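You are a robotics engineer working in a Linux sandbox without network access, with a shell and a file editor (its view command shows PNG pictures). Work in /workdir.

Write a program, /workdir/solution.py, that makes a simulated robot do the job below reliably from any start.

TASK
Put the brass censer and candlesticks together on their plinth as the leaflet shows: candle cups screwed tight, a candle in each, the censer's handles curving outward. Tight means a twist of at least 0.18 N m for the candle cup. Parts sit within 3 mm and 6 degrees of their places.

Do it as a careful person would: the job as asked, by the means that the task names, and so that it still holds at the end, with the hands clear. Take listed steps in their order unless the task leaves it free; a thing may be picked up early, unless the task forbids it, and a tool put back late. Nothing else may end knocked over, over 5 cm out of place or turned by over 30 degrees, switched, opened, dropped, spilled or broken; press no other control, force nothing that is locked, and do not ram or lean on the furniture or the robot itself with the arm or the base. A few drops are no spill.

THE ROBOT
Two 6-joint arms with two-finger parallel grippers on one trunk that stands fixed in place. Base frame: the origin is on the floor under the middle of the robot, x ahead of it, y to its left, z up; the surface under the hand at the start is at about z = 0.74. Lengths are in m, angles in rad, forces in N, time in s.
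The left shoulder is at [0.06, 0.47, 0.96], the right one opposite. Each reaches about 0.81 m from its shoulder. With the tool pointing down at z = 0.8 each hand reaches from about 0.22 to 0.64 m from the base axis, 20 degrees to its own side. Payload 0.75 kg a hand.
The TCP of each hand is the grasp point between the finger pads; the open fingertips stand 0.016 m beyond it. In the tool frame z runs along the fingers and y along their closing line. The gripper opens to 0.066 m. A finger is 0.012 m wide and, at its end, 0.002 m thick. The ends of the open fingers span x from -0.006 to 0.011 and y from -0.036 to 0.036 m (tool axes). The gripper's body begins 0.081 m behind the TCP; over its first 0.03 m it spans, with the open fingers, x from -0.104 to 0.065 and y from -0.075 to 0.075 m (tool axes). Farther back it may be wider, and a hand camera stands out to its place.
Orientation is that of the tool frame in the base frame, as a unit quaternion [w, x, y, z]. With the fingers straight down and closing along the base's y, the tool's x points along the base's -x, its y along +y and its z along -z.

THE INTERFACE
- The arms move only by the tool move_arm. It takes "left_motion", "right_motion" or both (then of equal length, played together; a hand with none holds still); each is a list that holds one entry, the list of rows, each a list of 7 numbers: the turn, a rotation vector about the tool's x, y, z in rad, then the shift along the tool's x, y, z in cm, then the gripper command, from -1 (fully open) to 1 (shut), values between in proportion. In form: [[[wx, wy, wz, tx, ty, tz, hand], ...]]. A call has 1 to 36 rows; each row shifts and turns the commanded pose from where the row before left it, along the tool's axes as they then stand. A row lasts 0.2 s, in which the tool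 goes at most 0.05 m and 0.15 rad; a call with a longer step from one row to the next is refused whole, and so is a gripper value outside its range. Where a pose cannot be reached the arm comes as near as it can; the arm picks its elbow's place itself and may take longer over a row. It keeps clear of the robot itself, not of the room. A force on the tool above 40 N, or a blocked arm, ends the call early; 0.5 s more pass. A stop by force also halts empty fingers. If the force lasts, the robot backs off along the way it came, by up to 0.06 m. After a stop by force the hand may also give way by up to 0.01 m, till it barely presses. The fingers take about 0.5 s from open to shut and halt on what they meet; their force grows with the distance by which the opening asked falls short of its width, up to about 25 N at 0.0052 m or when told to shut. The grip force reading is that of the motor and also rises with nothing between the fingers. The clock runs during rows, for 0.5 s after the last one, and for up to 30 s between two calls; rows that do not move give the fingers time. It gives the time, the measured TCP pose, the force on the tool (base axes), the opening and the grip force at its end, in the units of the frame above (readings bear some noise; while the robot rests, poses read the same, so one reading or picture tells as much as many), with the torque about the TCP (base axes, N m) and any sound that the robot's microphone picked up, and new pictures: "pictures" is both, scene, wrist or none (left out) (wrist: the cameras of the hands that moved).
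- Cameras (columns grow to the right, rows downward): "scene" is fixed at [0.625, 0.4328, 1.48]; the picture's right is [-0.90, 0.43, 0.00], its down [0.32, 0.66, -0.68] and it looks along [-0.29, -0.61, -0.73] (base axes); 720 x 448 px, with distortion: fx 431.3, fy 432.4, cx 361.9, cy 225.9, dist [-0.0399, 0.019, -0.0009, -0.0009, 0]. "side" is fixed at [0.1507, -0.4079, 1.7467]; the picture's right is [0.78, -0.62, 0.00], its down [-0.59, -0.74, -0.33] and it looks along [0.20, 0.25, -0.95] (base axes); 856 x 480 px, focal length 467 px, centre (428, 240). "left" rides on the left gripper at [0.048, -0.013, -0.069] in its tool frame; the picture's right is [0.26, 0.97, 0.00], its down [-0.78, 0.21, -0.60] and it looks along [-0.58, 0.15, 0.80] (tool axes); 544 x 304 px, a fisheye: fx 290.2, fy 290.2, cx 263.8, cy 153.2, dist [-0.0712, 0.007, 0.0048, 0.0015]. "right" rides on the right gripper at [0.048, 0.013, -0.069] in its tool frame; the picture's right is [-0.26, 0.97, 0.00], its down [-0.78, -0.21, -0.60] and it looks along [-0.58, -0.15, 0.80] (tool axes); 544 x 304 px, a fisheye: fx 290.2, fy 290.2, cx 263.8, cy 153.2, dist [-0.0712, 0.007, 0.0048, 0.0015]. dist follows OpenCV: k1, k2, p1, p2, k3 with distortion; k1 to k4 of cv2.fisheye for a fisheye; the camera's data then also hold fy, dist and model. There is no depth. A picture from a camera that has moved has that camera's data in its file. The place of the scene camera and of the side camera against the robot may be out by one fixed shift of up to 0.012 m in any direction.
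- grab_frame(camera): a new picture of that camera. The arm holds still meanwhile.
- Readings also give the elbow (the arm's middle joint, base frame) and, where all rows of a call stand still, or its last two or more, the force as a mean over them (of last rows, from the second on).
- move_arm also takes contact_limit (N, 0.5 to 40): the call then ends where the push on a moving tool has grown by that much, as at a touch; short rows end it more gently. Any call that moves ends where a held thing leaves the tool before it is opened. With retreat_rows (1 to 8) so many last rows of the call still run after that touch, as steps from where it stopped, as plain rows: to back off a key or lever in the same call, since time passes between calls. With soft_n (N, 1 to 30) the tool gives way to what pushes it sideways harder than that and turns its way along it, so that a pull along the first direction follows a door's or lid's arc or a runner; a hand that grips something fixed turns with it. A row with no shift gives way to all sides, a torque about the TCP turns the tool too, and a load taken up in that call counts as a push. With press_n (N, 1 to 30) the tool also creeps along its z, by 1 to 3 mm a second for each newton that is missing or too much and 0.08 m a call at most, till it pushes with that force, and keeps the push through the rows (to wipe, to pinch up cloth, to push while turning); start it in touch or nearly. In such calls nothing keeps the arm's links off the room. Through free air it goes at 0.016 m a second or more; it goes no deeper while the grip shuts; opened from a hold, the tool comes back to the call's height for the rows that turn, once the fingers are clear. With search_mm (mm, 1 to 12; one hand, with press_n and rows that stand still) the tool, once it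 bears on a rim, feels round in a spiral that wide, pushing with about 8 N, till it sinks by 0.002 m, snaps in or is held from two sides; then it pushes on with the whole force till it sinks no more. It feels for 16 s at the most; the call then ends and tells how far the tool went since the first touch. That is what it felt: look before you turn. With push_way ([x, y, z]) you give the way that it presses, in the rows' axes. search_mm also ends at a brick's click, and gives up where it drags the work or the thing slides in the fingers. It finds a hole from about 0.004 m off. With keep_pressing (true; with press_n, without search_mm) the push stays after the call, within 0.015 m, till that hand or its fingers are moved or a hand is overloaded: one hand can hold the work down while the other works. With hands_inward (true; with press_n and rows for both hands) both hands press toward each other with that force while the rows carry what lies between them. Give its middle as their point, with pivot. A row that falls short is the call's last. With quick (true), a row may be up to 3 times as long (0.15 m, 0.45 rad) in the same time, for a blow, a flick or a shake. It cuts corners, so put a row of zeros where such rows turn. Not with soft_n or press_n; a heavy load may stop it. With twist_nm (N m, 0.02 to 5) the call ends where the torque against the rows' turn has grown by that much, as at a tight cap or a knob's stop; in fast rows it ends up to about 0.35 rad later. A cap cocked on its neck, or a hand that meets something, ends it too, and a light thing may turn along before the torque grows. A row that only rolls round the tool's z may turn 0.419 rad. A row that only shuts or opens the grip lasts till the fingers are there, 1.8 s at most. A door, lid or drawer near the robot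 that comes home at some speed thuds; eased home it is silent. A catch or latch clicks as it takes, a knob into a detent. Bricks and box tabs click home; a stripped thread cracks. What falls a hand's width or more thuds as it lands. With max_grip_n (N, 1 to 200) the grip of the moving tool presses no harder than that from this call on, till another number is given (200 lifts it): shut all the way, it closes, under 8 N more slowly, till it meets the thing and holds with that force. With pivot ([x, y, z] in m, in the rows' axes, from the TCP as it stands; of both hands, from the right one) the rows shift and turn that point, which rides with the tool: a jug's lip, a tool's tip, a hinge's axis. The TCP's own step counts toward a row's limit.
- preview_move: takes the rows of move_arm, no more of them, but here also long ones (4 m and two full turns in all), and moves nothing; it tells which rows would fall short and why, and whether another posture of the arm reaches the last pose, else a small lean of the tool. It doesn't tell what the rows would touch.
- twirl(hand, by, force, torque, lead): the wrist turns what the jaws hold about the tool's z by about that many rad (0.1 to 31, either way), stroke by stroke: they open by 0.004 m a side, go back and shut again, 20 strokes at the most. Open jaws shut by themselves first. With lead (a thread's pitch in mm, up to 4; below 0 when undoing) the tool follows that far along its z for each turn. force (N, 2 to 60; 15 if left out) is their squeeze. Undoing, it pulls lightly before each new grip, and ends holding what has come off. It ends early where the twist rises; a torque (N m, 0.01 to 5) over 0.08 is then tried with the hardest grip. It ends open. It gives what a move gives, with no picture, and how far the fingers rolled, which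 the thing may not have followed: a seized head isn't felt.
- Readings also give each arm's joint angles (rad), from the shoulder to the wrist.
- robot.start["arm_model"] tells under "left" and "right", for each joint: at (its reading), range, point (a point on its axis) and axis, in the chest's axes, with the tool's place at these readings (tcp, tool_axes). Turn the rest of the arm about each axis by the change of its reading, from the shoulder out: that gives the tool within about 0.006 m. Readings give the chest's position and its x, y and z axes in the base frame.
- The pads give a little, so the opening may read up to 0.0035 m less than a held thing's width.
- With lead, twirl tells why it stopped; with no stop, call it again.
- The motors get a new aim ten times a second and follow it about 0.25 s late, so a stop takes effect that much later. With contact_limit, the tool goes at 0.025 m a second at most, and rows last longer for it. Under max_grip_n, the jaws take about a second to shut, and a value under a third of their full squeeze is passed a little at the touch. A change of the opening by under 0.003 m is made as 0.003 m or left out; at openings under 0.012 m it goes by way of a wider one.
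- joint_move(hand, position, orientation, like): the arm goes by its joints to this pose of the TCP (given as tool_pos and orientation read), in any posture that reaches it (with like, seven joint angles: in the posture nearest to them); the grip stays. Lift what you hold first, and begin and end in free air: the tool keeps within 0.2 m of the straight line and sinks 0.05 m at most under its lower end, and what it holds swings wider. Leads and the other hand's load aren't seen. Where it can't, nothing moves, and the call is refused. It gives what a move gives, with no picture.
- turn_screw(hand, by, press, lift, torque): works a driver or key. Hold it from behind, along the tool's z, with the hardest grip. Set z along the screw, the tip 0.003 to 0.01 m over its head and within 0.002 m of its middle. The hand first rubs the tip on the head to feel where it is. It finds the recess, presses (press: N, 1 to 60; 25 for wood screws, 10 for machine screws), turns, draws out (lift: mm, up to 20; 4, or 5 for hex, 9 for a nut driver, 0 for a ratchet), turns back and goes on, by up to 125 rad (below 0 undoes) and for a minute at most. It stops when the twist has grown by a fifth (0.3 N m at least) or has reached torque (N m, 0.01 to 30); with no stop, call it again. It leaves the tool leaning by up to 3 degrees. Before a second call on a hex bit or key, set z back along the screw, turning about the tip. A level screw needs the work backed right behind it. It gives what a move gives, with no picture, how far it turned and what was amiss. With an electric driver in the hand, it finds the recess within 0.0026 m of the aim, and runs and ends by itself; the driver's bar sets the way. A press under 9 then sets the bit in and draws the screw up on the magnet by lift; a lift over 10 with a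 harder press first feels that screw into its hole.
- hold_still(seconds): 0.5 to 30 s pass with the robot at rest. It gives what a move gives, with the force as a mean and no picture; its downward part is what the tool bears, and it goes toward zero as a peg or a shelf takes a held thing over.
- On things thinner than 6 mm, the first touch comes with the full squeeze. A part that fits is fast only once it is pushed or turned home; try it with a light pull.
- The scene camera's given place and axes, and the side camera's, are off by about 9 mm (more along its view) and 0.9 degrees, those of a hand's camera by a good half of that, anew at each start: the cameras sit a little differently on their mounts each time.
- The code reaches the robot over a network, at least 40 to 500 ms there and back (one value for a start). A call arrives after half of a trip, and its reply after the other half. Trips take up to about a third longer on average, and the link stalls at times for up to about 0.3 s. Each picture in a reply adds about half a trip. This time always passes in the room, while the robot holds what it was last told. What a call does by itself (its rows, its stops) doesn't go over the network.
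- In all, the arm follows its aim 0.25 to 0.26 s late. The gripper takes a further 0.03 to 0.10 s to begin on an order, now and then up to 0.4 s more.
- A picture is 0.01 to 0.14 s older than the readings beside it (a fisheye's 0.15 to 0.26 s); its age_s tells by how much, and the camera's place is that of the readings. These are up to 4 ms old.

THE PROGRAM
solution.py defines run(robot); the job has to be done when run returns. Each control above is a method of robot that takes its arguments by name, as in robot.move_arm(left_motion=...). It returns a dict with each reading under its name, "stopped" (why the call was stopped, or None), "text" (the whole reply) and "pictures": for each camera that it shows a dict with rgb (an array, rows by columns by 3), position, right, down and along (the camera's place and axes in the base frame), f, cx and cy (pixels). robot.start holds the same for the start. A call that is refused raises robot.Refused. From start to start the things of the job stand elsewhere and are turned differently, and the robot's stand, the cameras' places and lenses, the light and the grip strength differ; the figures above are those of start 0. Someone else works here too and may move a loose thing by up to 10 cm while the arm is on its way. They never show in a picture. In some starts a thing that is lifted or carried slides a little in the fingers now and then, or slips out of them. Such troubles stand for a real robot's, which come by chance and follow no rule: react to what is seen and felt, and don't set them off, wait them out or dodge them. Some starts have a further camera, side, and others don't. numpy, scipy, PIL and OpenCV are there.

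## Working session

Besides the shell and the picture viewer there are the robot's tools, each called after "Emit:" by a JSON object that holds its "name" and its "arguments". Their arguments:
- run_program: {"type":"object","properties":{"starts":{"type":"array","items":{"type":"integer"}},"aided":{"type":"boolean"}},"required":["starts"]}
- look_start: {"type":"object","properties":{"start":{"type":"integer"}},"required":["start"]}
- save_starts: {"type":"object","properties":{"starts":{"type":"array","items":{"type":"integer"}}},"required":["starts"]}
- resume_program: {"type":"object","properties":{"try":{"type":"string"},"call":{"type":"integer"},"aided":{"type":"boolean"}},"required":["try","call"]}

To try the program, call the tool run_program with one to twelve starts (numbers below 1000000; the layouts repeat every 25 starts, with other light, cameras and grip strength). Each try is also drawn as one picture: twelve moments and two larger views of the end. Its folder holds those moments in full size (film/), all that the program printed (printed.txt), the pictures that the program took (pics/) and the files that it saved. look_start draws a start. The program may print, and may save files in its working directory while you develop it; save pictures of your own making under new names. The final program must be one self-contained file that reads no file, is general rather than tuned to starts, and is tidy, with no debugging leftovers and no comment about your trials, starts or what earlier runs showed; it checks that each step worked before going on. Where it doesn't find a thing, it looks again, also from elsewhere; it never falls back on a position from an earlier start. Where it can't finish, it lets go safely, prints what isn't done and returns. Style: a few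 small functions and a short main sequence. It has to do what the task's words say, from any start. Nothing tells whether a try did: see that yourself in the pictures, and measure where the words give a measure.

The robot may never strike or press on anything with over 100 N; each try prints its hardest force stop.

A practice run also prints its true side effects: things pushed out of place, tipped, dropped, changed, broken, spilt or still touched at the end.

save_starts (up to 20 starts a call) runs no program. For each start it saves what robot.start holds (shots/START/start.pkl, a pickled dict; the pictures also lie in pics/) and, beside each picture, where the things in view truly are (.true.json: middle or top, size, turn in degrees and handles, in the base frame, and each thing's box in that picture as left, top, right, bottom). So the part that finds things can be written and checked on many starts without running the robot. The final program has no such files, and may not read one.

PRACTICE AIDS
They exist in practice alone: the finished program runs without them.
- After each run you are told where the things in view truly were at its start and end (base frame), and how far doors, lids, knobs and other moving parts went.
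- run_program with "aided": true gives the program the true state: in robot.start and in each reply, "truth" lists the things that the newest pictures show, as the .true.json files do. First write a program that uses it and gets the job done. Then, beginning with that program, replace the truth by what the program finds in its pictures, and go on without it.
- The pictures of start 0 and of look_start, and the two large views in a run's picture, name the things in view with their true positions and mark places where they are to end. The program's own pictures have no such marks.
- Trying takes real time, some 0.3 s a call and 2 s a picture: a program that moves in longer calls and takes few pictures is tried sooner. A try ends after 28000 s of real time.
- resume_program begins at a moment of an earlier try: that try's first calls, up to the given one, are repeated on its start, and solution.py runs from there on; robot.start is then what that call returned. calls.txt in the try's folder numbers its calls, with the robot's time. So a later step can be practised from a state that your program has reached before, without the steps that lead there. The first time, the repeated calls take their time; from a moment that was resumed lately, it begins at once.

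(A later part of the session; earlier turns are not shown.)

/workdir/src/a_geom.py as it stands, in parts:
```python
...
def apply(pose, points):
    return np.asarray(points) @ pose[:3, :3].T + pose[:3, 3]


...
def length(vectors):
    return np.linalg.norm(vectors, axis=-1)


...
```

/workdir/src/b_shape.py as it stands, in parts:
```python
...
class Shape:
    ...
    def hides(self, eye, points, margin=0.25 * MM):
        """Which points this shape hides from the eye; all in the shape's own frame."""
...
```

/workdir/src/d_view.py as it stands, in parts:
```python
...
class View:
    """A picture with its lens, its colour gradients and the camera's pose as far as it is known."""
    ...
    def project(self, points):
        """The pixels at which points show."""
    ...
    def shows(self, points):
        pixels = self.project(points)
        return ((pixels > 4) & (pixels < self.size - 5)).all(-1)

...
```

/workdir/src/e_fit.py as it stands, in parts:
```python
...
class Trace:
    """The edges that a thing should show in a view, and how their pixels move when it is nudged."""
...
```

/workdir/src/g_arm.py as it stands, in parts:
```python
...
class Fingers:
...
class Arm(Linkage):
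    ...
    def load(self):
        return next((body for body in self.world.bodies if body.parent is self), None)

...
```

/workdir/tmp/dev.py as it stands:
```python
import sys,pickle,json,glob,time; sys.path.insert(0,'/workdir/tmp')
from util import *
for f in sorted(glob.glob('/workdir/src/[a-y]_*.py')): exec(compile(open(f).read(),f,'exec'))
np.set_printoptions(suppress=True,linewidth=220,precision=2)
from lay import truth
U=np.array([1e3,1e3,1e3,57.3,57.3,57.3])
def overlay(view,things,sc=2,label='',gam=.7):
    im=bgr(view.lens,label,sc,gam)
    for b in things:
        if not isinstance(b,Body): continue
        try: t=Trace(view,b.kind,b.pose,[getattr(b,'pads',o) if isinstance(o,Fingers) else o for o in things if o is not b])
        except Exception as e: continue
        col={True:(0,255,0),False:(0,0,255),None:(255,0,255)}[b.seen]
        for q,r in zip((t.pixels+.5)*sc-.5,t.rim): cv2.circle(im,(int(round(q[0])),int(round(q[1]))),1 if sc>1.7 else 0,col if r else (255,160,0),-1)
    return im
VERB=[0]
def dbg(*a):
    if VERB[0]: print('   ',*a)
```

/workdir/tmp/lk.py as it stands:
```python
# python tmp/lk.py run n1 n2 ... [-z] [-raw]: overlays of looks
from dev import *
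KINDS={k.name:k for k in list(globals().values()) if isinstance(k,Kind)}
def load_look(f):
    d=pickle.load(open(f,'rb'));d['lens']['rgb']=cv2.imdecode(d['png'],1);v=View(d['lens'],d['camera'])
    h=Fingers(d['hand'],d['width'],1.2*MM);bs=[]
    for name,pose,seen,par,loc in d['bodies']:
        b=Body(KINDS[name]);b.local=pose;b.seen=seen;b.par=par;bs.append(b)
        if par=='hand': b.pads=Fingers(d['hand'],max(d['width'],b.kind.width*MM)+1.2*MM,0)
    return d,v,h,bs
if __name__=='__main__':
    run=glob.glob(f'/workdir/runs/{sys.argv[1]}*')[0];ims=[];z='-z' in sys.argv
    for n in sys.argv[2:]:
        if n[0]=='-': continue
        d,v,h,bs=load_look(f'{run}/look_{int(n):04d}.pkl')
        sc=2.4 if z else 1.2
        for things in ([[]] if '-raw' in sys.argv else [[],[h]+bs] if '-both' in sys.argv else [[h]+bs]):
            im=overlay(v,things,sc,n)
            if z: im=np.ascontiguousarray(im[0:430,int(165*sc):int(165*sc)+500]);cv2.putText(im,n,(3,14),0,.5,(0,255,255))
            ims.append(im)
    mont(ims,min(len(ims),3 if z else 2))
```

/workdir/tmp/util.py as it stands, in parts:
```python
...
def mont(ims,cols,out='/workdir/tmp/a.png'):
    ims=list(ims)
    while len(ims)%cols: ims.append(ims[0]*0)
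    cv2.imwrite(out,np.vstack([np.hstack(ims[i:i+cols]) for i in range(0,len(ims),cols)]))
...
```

View /workdir/tmp/a.png

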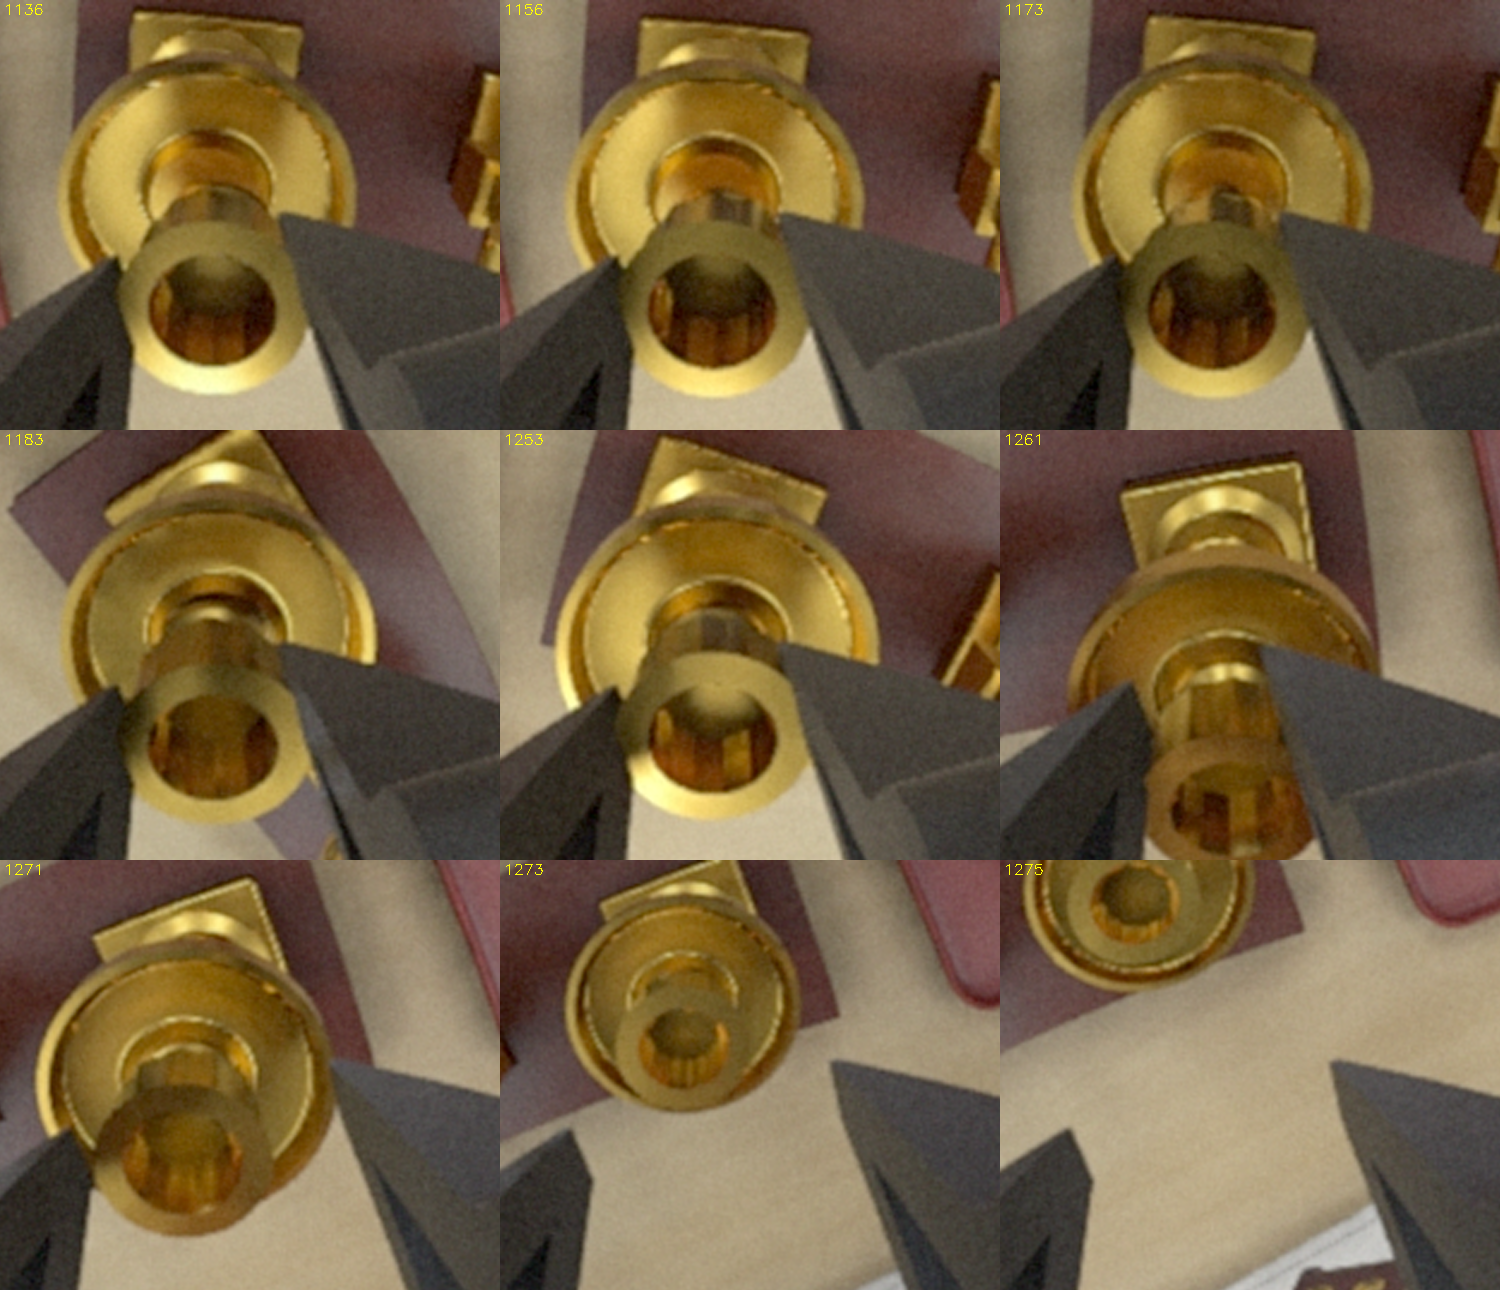

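```bash
cd /workdir
cat tmp/specs.py; cat tmp/ba.py | head -120; for r in runs/010*; do ls -l --time-style=full-iso $r/dbg.txt $r/log.pkl $r/solution.py| awk '{print $7,$9}'; ls -l --time-style=full-iso $r/look_* | head -1 | awk '{print $7,$9}'; done; cat tmp/util.py
```

```text
# name -> (params, builder)
import numpy as np
def prof(p,first=True,last=True):
    v=list(zip(p[0::2],p[1::2]))
    return v
def flat(l): return [float(x) for q in l for x in q]
SPEC={}
def lathe(pts,bottom=0,top=None,**kw):
    return lambda p: Shape(Solid(([(0,p[1])] if bottom==0 else [])+prof(p)+([(0,p[-1])] if top is None else [])),**kw)
def reg(n,p,f): SPEC[n]=[np.array(p,float),f]
p=[(10,0),(10.3,2.5),(8,5),(12.5,12),(14,19),(13.3,24),(7,41),(7,47),(10.4,50),(8,54),(9,56),(3.5,56)]
reg('stem',flat(p),lambda p:Shape(Solid(prof(p)+[(p[-2],p[1])])))
p=[(9.5,0),(9.5,2),(8,4),(11,9),(12,24),(13,29),(8.7,29),(8.7,14)]
reg('cup',flat(p),lathe(p))
p=[(10,0),(29,3),(29,12),(26.5,12),(26,5),(12,5),(11.5,9),(3.5,9)]
reg('pan',flat(p),lambda p:Shape(Solid(prof(p)+[(p[-2],p[1])]),pitch=2.5))
p=[(22,13),(21,16),(15,21),(15.5,27),(3,27),(3,104)]
reg('foot',[25,13]+flat(p),lambda p:Shape(block(p[0],p[0],(0,p[1])),Solid([(0,p[1]),(p[2],p[1])]+prof(p[4:])+[(0,p[-1])]),pitch=2))
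p=[(18,0),(18,6),(26.5,6),(26.5,14),(20,25),(8,30),(8,33),(2.5,33),(2.5,42)]
reg('lid',flat(p),lathe(p,pitch=2))
p=[(17,0),(17,5),(27,13),(30,22),(29,32),(24,41),(26,50),(19.5,50),(19.5,15)]
reg('bowl',[47,9.5,15,35,33,43,5.5]+flat(p),lambda p:Shape(Solid([(0,0)]+prof(p[7:])+[(0,p[-1])]),*[block(sorted((25*s,p[0]*s)),p[1],p[2:4]) for s in(-1,1)],*[block(sorted((p[4]*s,p[5]*s)),p[6],(p[2]+3,p[3]),True) for s in(-1,1)],pitch=2))
p=[(7,0),(7,2),(5,4),(8,7),(10.5,13),(8,23),(2,32)]
reg('finial',flat(p),lathe(p))
p=[(21,13),(20,16),(13,22),(13,28),(18,34)]
reg('pedestal',[29,22,13,7,4.5,46]+flat(p),lambda p:Shape(block(p[0],p[1],(0,p[2])),Solid([(0,p[2]),(p[6],p[2])]+prof(p[8:])+[(0,p[-1])]),block(p[3],p[4],(p[-1],p[5])),pitch=2))
p=[(8,0),(8,53),(4,60)]
reg('candle',flat(p),lathe(p,pitch=2))
reg('plinth',[157,52,6,31,24,112,26,20,56,125,16,150],lambda p:Shape(block(p[0],p[1],(p[2],26)),*[block(sorted((p[9]*s,p[11]*s)),p[8],(0,p[10])) for s in(-1,1)],block(p[3],p[4],(p[7],26),True),*[block((s*p[5]-p[6],s*p[5]+p[6]),p[6],(p[7],26),True) for s in(-1,1)],pitch=4))
p=[(-3.5,0),(3.5,0),(3.5,22),(5.5,33),(10,43),(19,54),(13,59),(3,47),(-2,35),(-3.5,22)]
reg('handle',[5]+flat(p),lambda p:Shape(Solid(prof(p[1:]),(-p[0],p[0]))))
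reg('rack',[13,48,16],lambda p:Shape(block(p[0],p[1],(0,p[2])),pitch=3))
reg('crack',[45,13,14],lambda p:Shape(block(p[0],p[1],(0,p[2])),pitch=3))
import sys,pickle,json; sys.path.insert(0,'/workdir/tmp')
from util import *
for f in ('a_geom','b_shape','d_view'): exec(open(f'/workdir/src/{f}.py').read())
exec(open('/workdir/tmp/specs.py').read())
np.set_printoptions(suppress=True,linewidth=220,precision=2)
from lay import truth
def bodies(s):
    B=[];T=truth(s)
    for t in T:
        n=t['name'].split()[-1];p=frame([*t['centre'][:2],t['foot_top_z'][0]],[0,0,t['yaw']*DEG])
        if n=='handle': p=p@frame([-0.008,0,0.001])
        B.append([n,p])
        if n=='cup': B.append([n,p@frame([0.05,0,0])])
    for n,r in (('handle','rack'),('candle','crack')):
        a,b=[p for m,p in B if m==n];p=a.copy();p[:2,3]=(a+b)[:2,3]/2;p[2,3]=.744;B.append([r,p])
    return B
def fingermask(v,hand):
    m=np.zeros((304,544),np.uint8)
    for poly in ([(0,205),(155,108),(192,120),(180,304),(0,304)],[(328,62),(480,100),(544,85),(544,304),(375,304),(328,105)]):
        poly=np.array(poly)
        if hand=='left': poly[:,0]=528-poly[:,0];poly[poly[:,0]==528,0]=544
        cv2.fillPoly(m,[poly],1)
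    v.blocked=cv2.dilate(m,np.ones((9,9)))
def visible(v,cam,B,SH,i):
    n,T=B[i][:2];eye=apply(inverse(T),cam[:3,3]);P,Tn,out,con,cre=SH[n].outline(eye)
    X=apply(T,P);u=v.project(apply(inverse(cam),X));ok=(con|cre)&v.shows(u)
    for m,T2,*_ in B:
        if ok.any():
            I=inverse(T2);ok[ok]=~SH[m].hides(apply(I,cam[:3,3]),apply(I,X[ok]))
    return ok,P,Tn,con,eye
def overlay(v,cam,B,SH,sc=3,box=None,label=''):
    im=bgr(v.lens,'',sc,.7)
    for i in range(len(B)):
        ok,P,Tn,con,eye=visible(v,cam,B,SH,i)
        u=v.project(apply(inverse(cam)@B[i][1],P[ok]))
        for q,c in zip((u+.5)*sc-.5,con[ok]): cv2.circle(im,(int(round(q[0])),int(round(q[1]))),1 if sc>1.5 else 0,(0,255,0) if c else (255,128,0),-1)
    if box is not None:
        x,y,w=box;im=cv2.resize(cv2.getRectSubPix(im,(int(2*w*sc),int(2*w*sc)),(x*sc,y*sc)),(400,400),interpolation=cv2.INTER_AREA)
    cv2.putText(im,str(label),(3,14),0,0.5,(0,255,255))
    return im
def load():
    V=[]
    for k,(f,s) in enumerate((('003_start0',0),('005_start25',25))):
        L=pickle.load(open(f'/workdir/runs/{f}/log.pkl','rb'));L=L[1] if k else L
        for i,r in enumerate(L):
            if r.get('pictures') and (k or i>=39) and not r['stopped']:
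                v=View(r['pictures'][r['hand']]);fingermask(v,r['hand']);v.id=(k,i);v.r=r;v.hand=r['hand'];v.cam=v.read.copy();v.set=0;V.append(v)
    return V
def coarse(v,B,SH):
    U=[];N=[];X=[]
    for i in range(len(B)):
        ok,P,Tn,con,eye=visible(v,v.cam,B,SH,i);ok&=con
        c=apply(inverse(v.cam)@B[i][1],P[ok]);t=Tn[ok]@(inverse(v.cam)@B[i][1])[:3,:3].T
        u=v.project(c);n=unit(v.project(c+t*1e-4)-u)[:,::-1]*[1,-1];X.append(c);N.append(n)
    X=np.vstack(X)[::3];N=np.vstack(N)[::3]
    best=(-1,)
    g=np.stack(np.meshgrid(*[np.arange(-16,16.1,1)*MM]*2),-1).reshape(-1,2)
    for dz in np.arange(-15,15.1,2.5)*MM:
        d=np.c_[g,np.full(len(g),dz)]
        u=v.project(X-(d@v.cam[:3,:3])[:,None]);c=v.contrast(u,N[None]);sc=(c/(c+12)).mean(1)
        if sc.max()>best[0]: best=(sc.max(),d[sc.argmax()])
    v.cam=frame(best[1])@v.cam
    return best
def linear(v,B,SH,i,reach,sig,SHd=None):
    n,T=B[i][:2];ok,P,Tn,con,eye=visible(v,v.cam,B,SH,i)
    if ok.sum()<8: return None
    M=inverse(v.cam)@T;c=apply(M,P[ok]);u=v.project(c);nn=unit(v.project(c+Tn[ok]@M[:3,:3].T*1e-4)-u)[:,::-1]*[1,-1]
    G=np.stack([((v.project(c+v.cam[k,:3]*1e-5)-u)*nn).sum(1)/1e-5 for k in range(3)],1)
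    off,st=v.steps(u,nn,reach);w=st*np.exp(-off**2/2/sig**2);W=w.sum(1);r=(w*off).sum(1)/(W+1e-9);W=W/(W+0.15)*np.where(con[ok],1,0.5)
    X=apply(T,P[ok]);Js=None
    if SHd: Js=np.stack([((s.outline(eye)[0][ok]-P[ok])@T[:3,:3].T*G).sum(1)/1e-5 for s in SHd[n]],1)
    return r,W,G,X,Js
def build(d=False):
    SH={n:f(p) for n,(p,f) in SPEC.items()}
    for s in SH.values(): s.edges()
    if not d: return SH,None
    SHd={n:[f(p+1e-5*e) for e in np.eye(len(p))] for n,(p,f) in SPEC.items()}
    for n in SH:
        for k,s in enumerate(SHd[n]):
            if s.all_edges.shape!=SH[n].all_edges.shape or s.bands.shape!=SH[n].bands.shape: SHd[n][k]=SH[n]
            s.real=SH[n].real
    return SH,SHd
def campose(v,B,SH,sigs):
    for sig in sigs:
        H=np.diag([1/.01**2]*3+[1/.04**2]*3);g=H@gap(v.read,v.cam);tot=0;nn=0
        for i in range(len(B)):
            o=linear(v,B,SH,i,max(3,round(2.5*sig)),sig)
            if o:
                r,W,G,X,_=o;Jc=-np.c_[G,np.cross(X-v.cam[:3,3],G)];H+=Jc.T*W@Jc;g+=Jc.T@(W*r);tot+=W.sum();nn+=len(W)
        v.cam=nudged(v.cam,np.linalg.solve(H,g)*1.3)
    return tot/max(nn,1),nn
if __name__=='__main__':
    import time
    V=load();B=bodies(0);SH,_=build();t=time.time()
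    for v in V:
        b=coarse(v,B,SH);q=campose(v,B,SH,[4,4,4,3,3,3,2,2,2,1.5,1.5])
        print(v.id,round(b[0],2),np.round(q,2),gap(v.cam,v.read)*[1e3,1e3,1e3,57,57,57])
    print(time.time()-t)
    pickle.dump(({v.id:v.cam for v in V},B,{n:p for n,(p,f) in SPEC.items()}),open('/workdir/tmp/ba.pkl','wb'))
    mont([overlay(v,v.cam,B,SH,1.5,label=v.id) for v in V if v.id in[(0,43),(0,46),(0,53),(0,56),(1,6),(1,21),(1,30),(1,35)]],2)
18:39:03.567427291 runs/010_start1/dbg.txt
18:39:07.219320445 runs/010_start1/log.pkl
18:37:43.710801553 runs/010_start1/solution.py
18:39:09.439427505 runs/010_start12/dbg.txt
18:39:13.467014693 runs/010_start12/log.pkl
18:37:43.087927710 runs/010_start12/solution.py
18:39:14.351427685 runs/010_start7/dbg.txt
18:39:18.175255392 runs/010_start7/log.pkl
18:37:43.452682348 runs/010_start7/solution.py
import pickle,cv2,numpy as np
def mont(ims,cols,out='/workdir/tmp/a.png'):
    ims=list(ims)
    while len(ims)%cols: ims.append(ims[0]*0)
    cv2.imwrite(out,np.vstack([np.hstack(ims[i:i+cols]) for i in range(0,len(ims),cols)]))
def bgr(p,label='',sc=1,gam=1):
    im=np.ascontiguousarray(p['rgb'][...,::-1])
    if gam!=1: im=(255*(im/255.)**gam).astype(np.uint8)
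    if sc!=1: im=cv2.resize(im,None,fx=sc,fy=sc,interpolation=cv2.INTER_CUBIC if sc>1 else cv2.INTER_AREA)
    cv2.putText(im,str(label),(3,14),0,0.5,(0,255,255)); return im
def crop(p,cx,cy,w=70,sc=5,gam=0.7,label=''):
    im=cv2.getRectSubPix(np.ascontiguousarray(p['rgb'][...,::-1]),(2*w,2*w),(cx-.5,cy-.5))
    im=(255*(im/255.)**gam).astype(np.uint8)
    im=cv2.resize(im,(400,400),interpolation=cv2.INTER_CUBIC)
    cv2.putText(im,str(label),(3,14),0,0.5,(0,255,255)); return im
def proj(p,X):
    R=np.array([p['right'],p['down'],p['along']]);c=(X-p['position'])@R.T
    r=np.hypot(c[:,0],c[:,1]);th=np.arctan2(r,c[:,2]);k=p['dist']
    d=th*(1+k[0]*th**2+k[1]*th**4+k[2]*th**6+k[3]*th**8)
    return c[:,:2]*(d/r)[:,None]*[p['f'],p['fy']]+[p['cx'],p['cy']]
def ortho(p,c,half=0.04,n=400,gam=.7,label='',hz=None):
    c=np.array(c,float);d=c-p['position'];d[2]=0;d/=np.linalg.norm(d);e=np.array([d[1],-d[0],0])
    a,b=np.meshgrid(np.linspace(-half,half,n),np.linspace(2*half-.01,-.01,n))
    X=c+a.reshape(-1,1)*e+b.reshape(-1,1)*[0,0,1]
    u=proj(p,X).astype(np.float32).reshape(n,n,2)
    im=cv2.remap(np.ascontiguousarray(p['rgb'][...,::-1]),u[...,0],u[...,1],cv2.INTER_CUBIC)
    im=(255*(im/255.)**gam).astype(np.uint8);s=n/(2*half*100)
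    for i in np.arange(0,2*half*100+1):
        for j in np.arange(0,2*half*100+1): cv2.circle(im,(int(i*s),int(j*s)),1,(255,255,0),-1)
    cv2.putText(im,str(label),(3,14),0,0.5,(0,255,255)); return imls: cannot access 'runs/010_start1/look_*': No such file or directory
ls: cannot access 'runs/010_start12/look_*': No such file or directory
ls: cannot access 'runs/010_start7/look_*': No such file or directory
```

```bash
cd /workdir/tmp; cat > looks.py <<'E'
from lk import *
def all_looks(runs):
    L=[]
    for r in runs:
        for f in sorted(glob.glob(f'/workdir/runs/{r}*/look_*.pkl')):
            d=pickle.load(open(f,'rb'));d['file']=f;L.append(d)
    return L
def crop_of(f,i,over=True,n=370):
    d,v,h,bs=load_look(f);b=bs[i];u=v.project(b.dots);c=(u.min(0)+u.max(0))/2;w=max(u.max(0)-u.min(0))*.58+4;sc=n/(2*w)
    M=np.array([[sc,0,n/2-sc*c[0]],[0,sc,n/2-sc*c[1]]])
    im=cv2.warpAffine(bgr(v.lens,'',1,.7),M,(n,n),flags=cv2.INTER_CUBIC)
    if over:
        t=Trace(v,b.kind,b.pose,[getattr(b,'pads',h)]+[o for o in bs if o is not b],most=1000)
        for q,r in zip(t.pixels@M[:,:2].T+M[:,2],t.rim): cv2.circle(im,(int(round(q[0])),int(round(q[1]))),1,(0,255,0) if r else (255,160,0),-1)
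    cv2.putText(im,f.split('/')[-2][:3]+':'+f[-8:-4],(3,14),0,.5,(0,255,255));return im
def best_views(L,name,count=4):
    C=[]
    for d in L:
        v=View.__new__(View);v.lens=d['lens'];v.pose=d['camera'];v.size=np.array([544,304]);h=Fingers(d['hand'],d['width'],0)
        for i,(nm,pose,seen,par,loc) in enumerate(d['bodies']):
            if nm==name and seen:
                k=KINDS[nm];P=apply(pose,k.shape.dots);r=v.eye-apply(pose,k.shape.middle)
                vis=(v.shows(P)&~h.hides(v.eye,P)).mean()
                C.append((vis**3/length(r),np.degrees(np.arctan2(r[2],length(r[:2]))),d['file'],i,par))
    out=[]
    for lo,hi in ((0,50),(50,62),(62,74),(74,91))[:count]:
        c=[x for x in C if lo<=x[1]<hi] or C
        out.append(max(c,key=lambda x:x[0]))
    return out
if __name__=='__main__':
    L=all_looks(sys.argv[1].split(','));ims=[]
    for name in sys.argv[2:]:
        name=[k for k in KINDS if k.endswith(name)][0];B=best_views(L,name)
        ims+=[crop_of(x[2],x[3],False) for x in B]+[crop_of(x[2],x[3]) for x in B]
    mont(ims,4)
E
python looks.py 011,012,014,016,018 pan cup; python -c "
import pickle
a=pickle.load(open('ba.pkl','rb'));print(len(a),type(a[0]),len(a[0]),[b[0] for b in a[1]])"
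```

```text
3 <class 'dict'> 80 ['cup', 'cup', 'foot', 'foot', 'stem', 'stem', 'bowl', 'handle', 'handle', 'lid', 'pedestal', 'pan', 'pan', 'finial', 'candle', 'candle', 'plinth', 'rack', 'crack']
```

View /workdir/tmp/a.png

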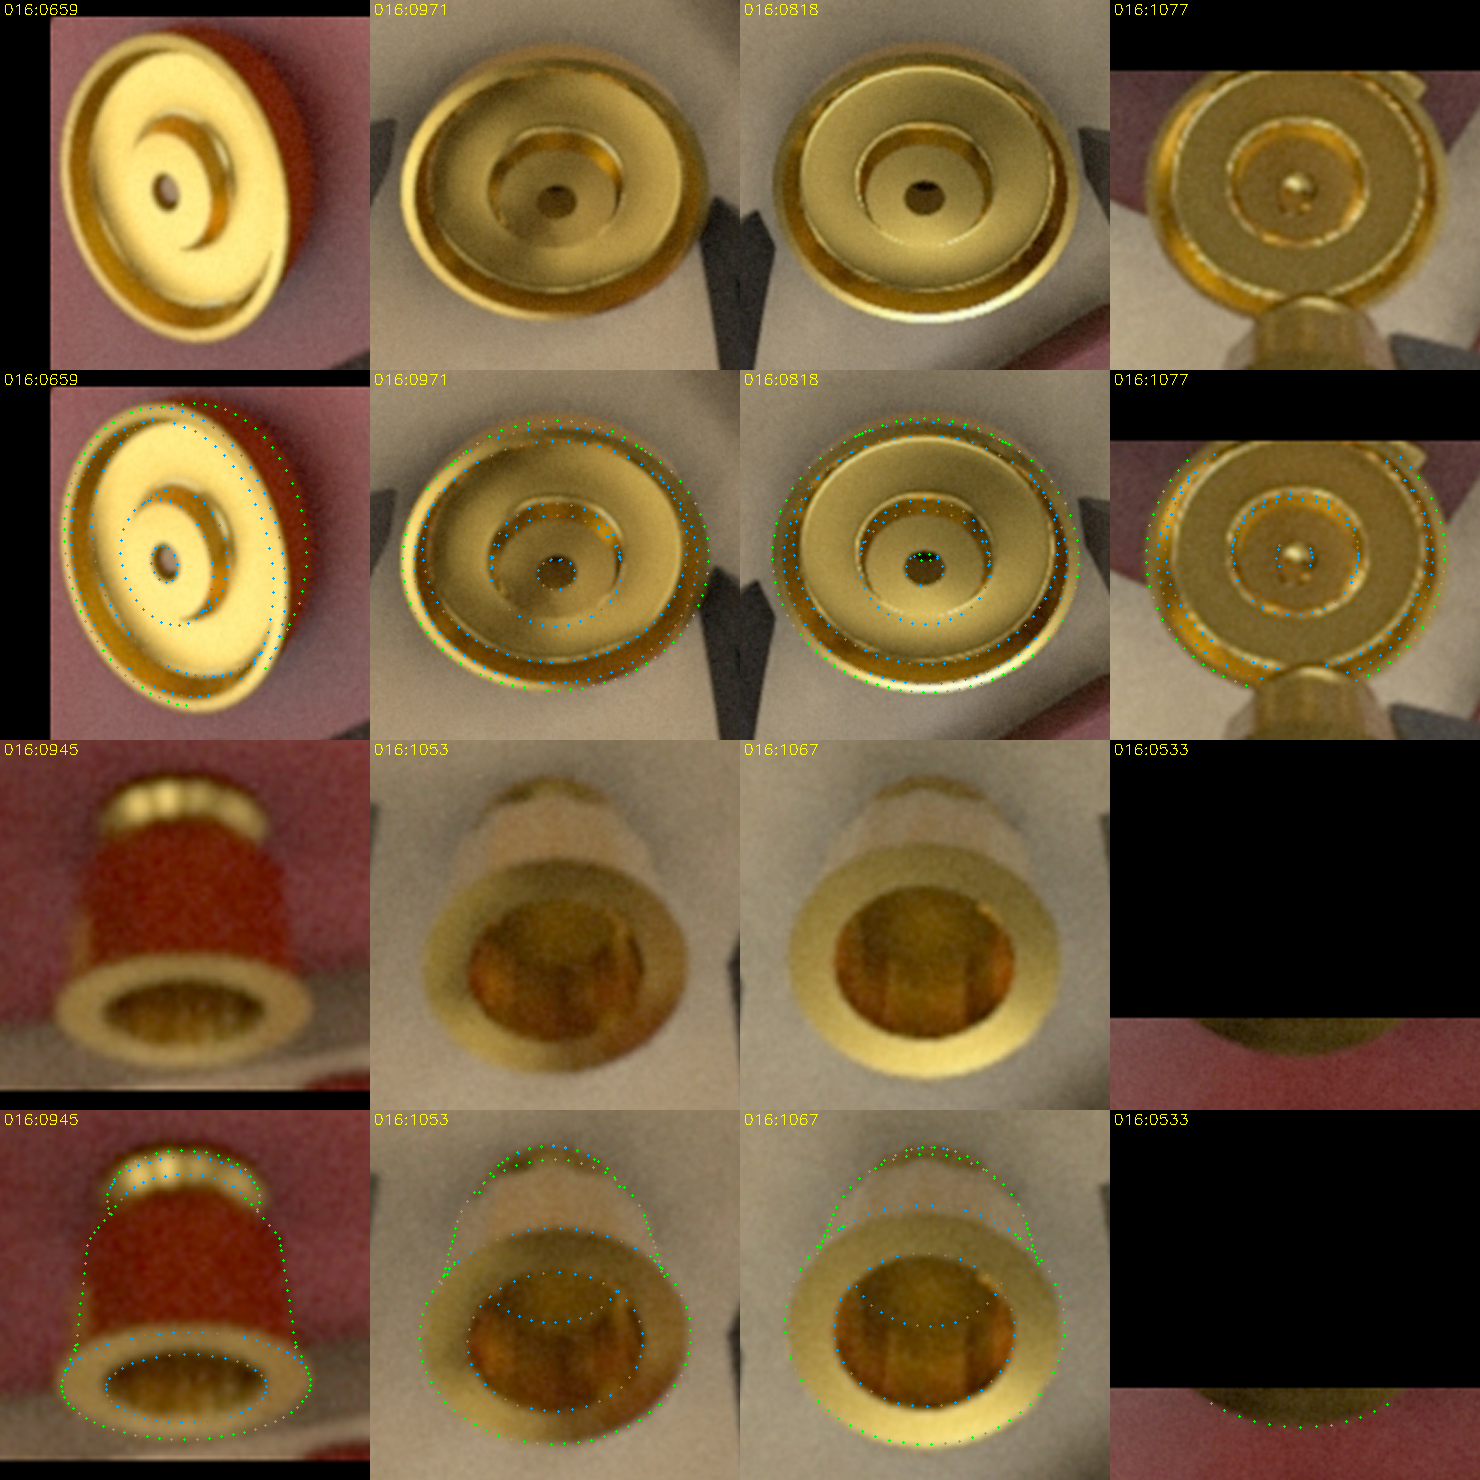

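```bash
cd /workdir/tmp; python looks.py 011,012,014,016,018 pedestal bowl; cp a.png b.png; python looks.py 011,012,014,016,018 lid finial; cp a.png c.png;
```

```text
(no output)
```

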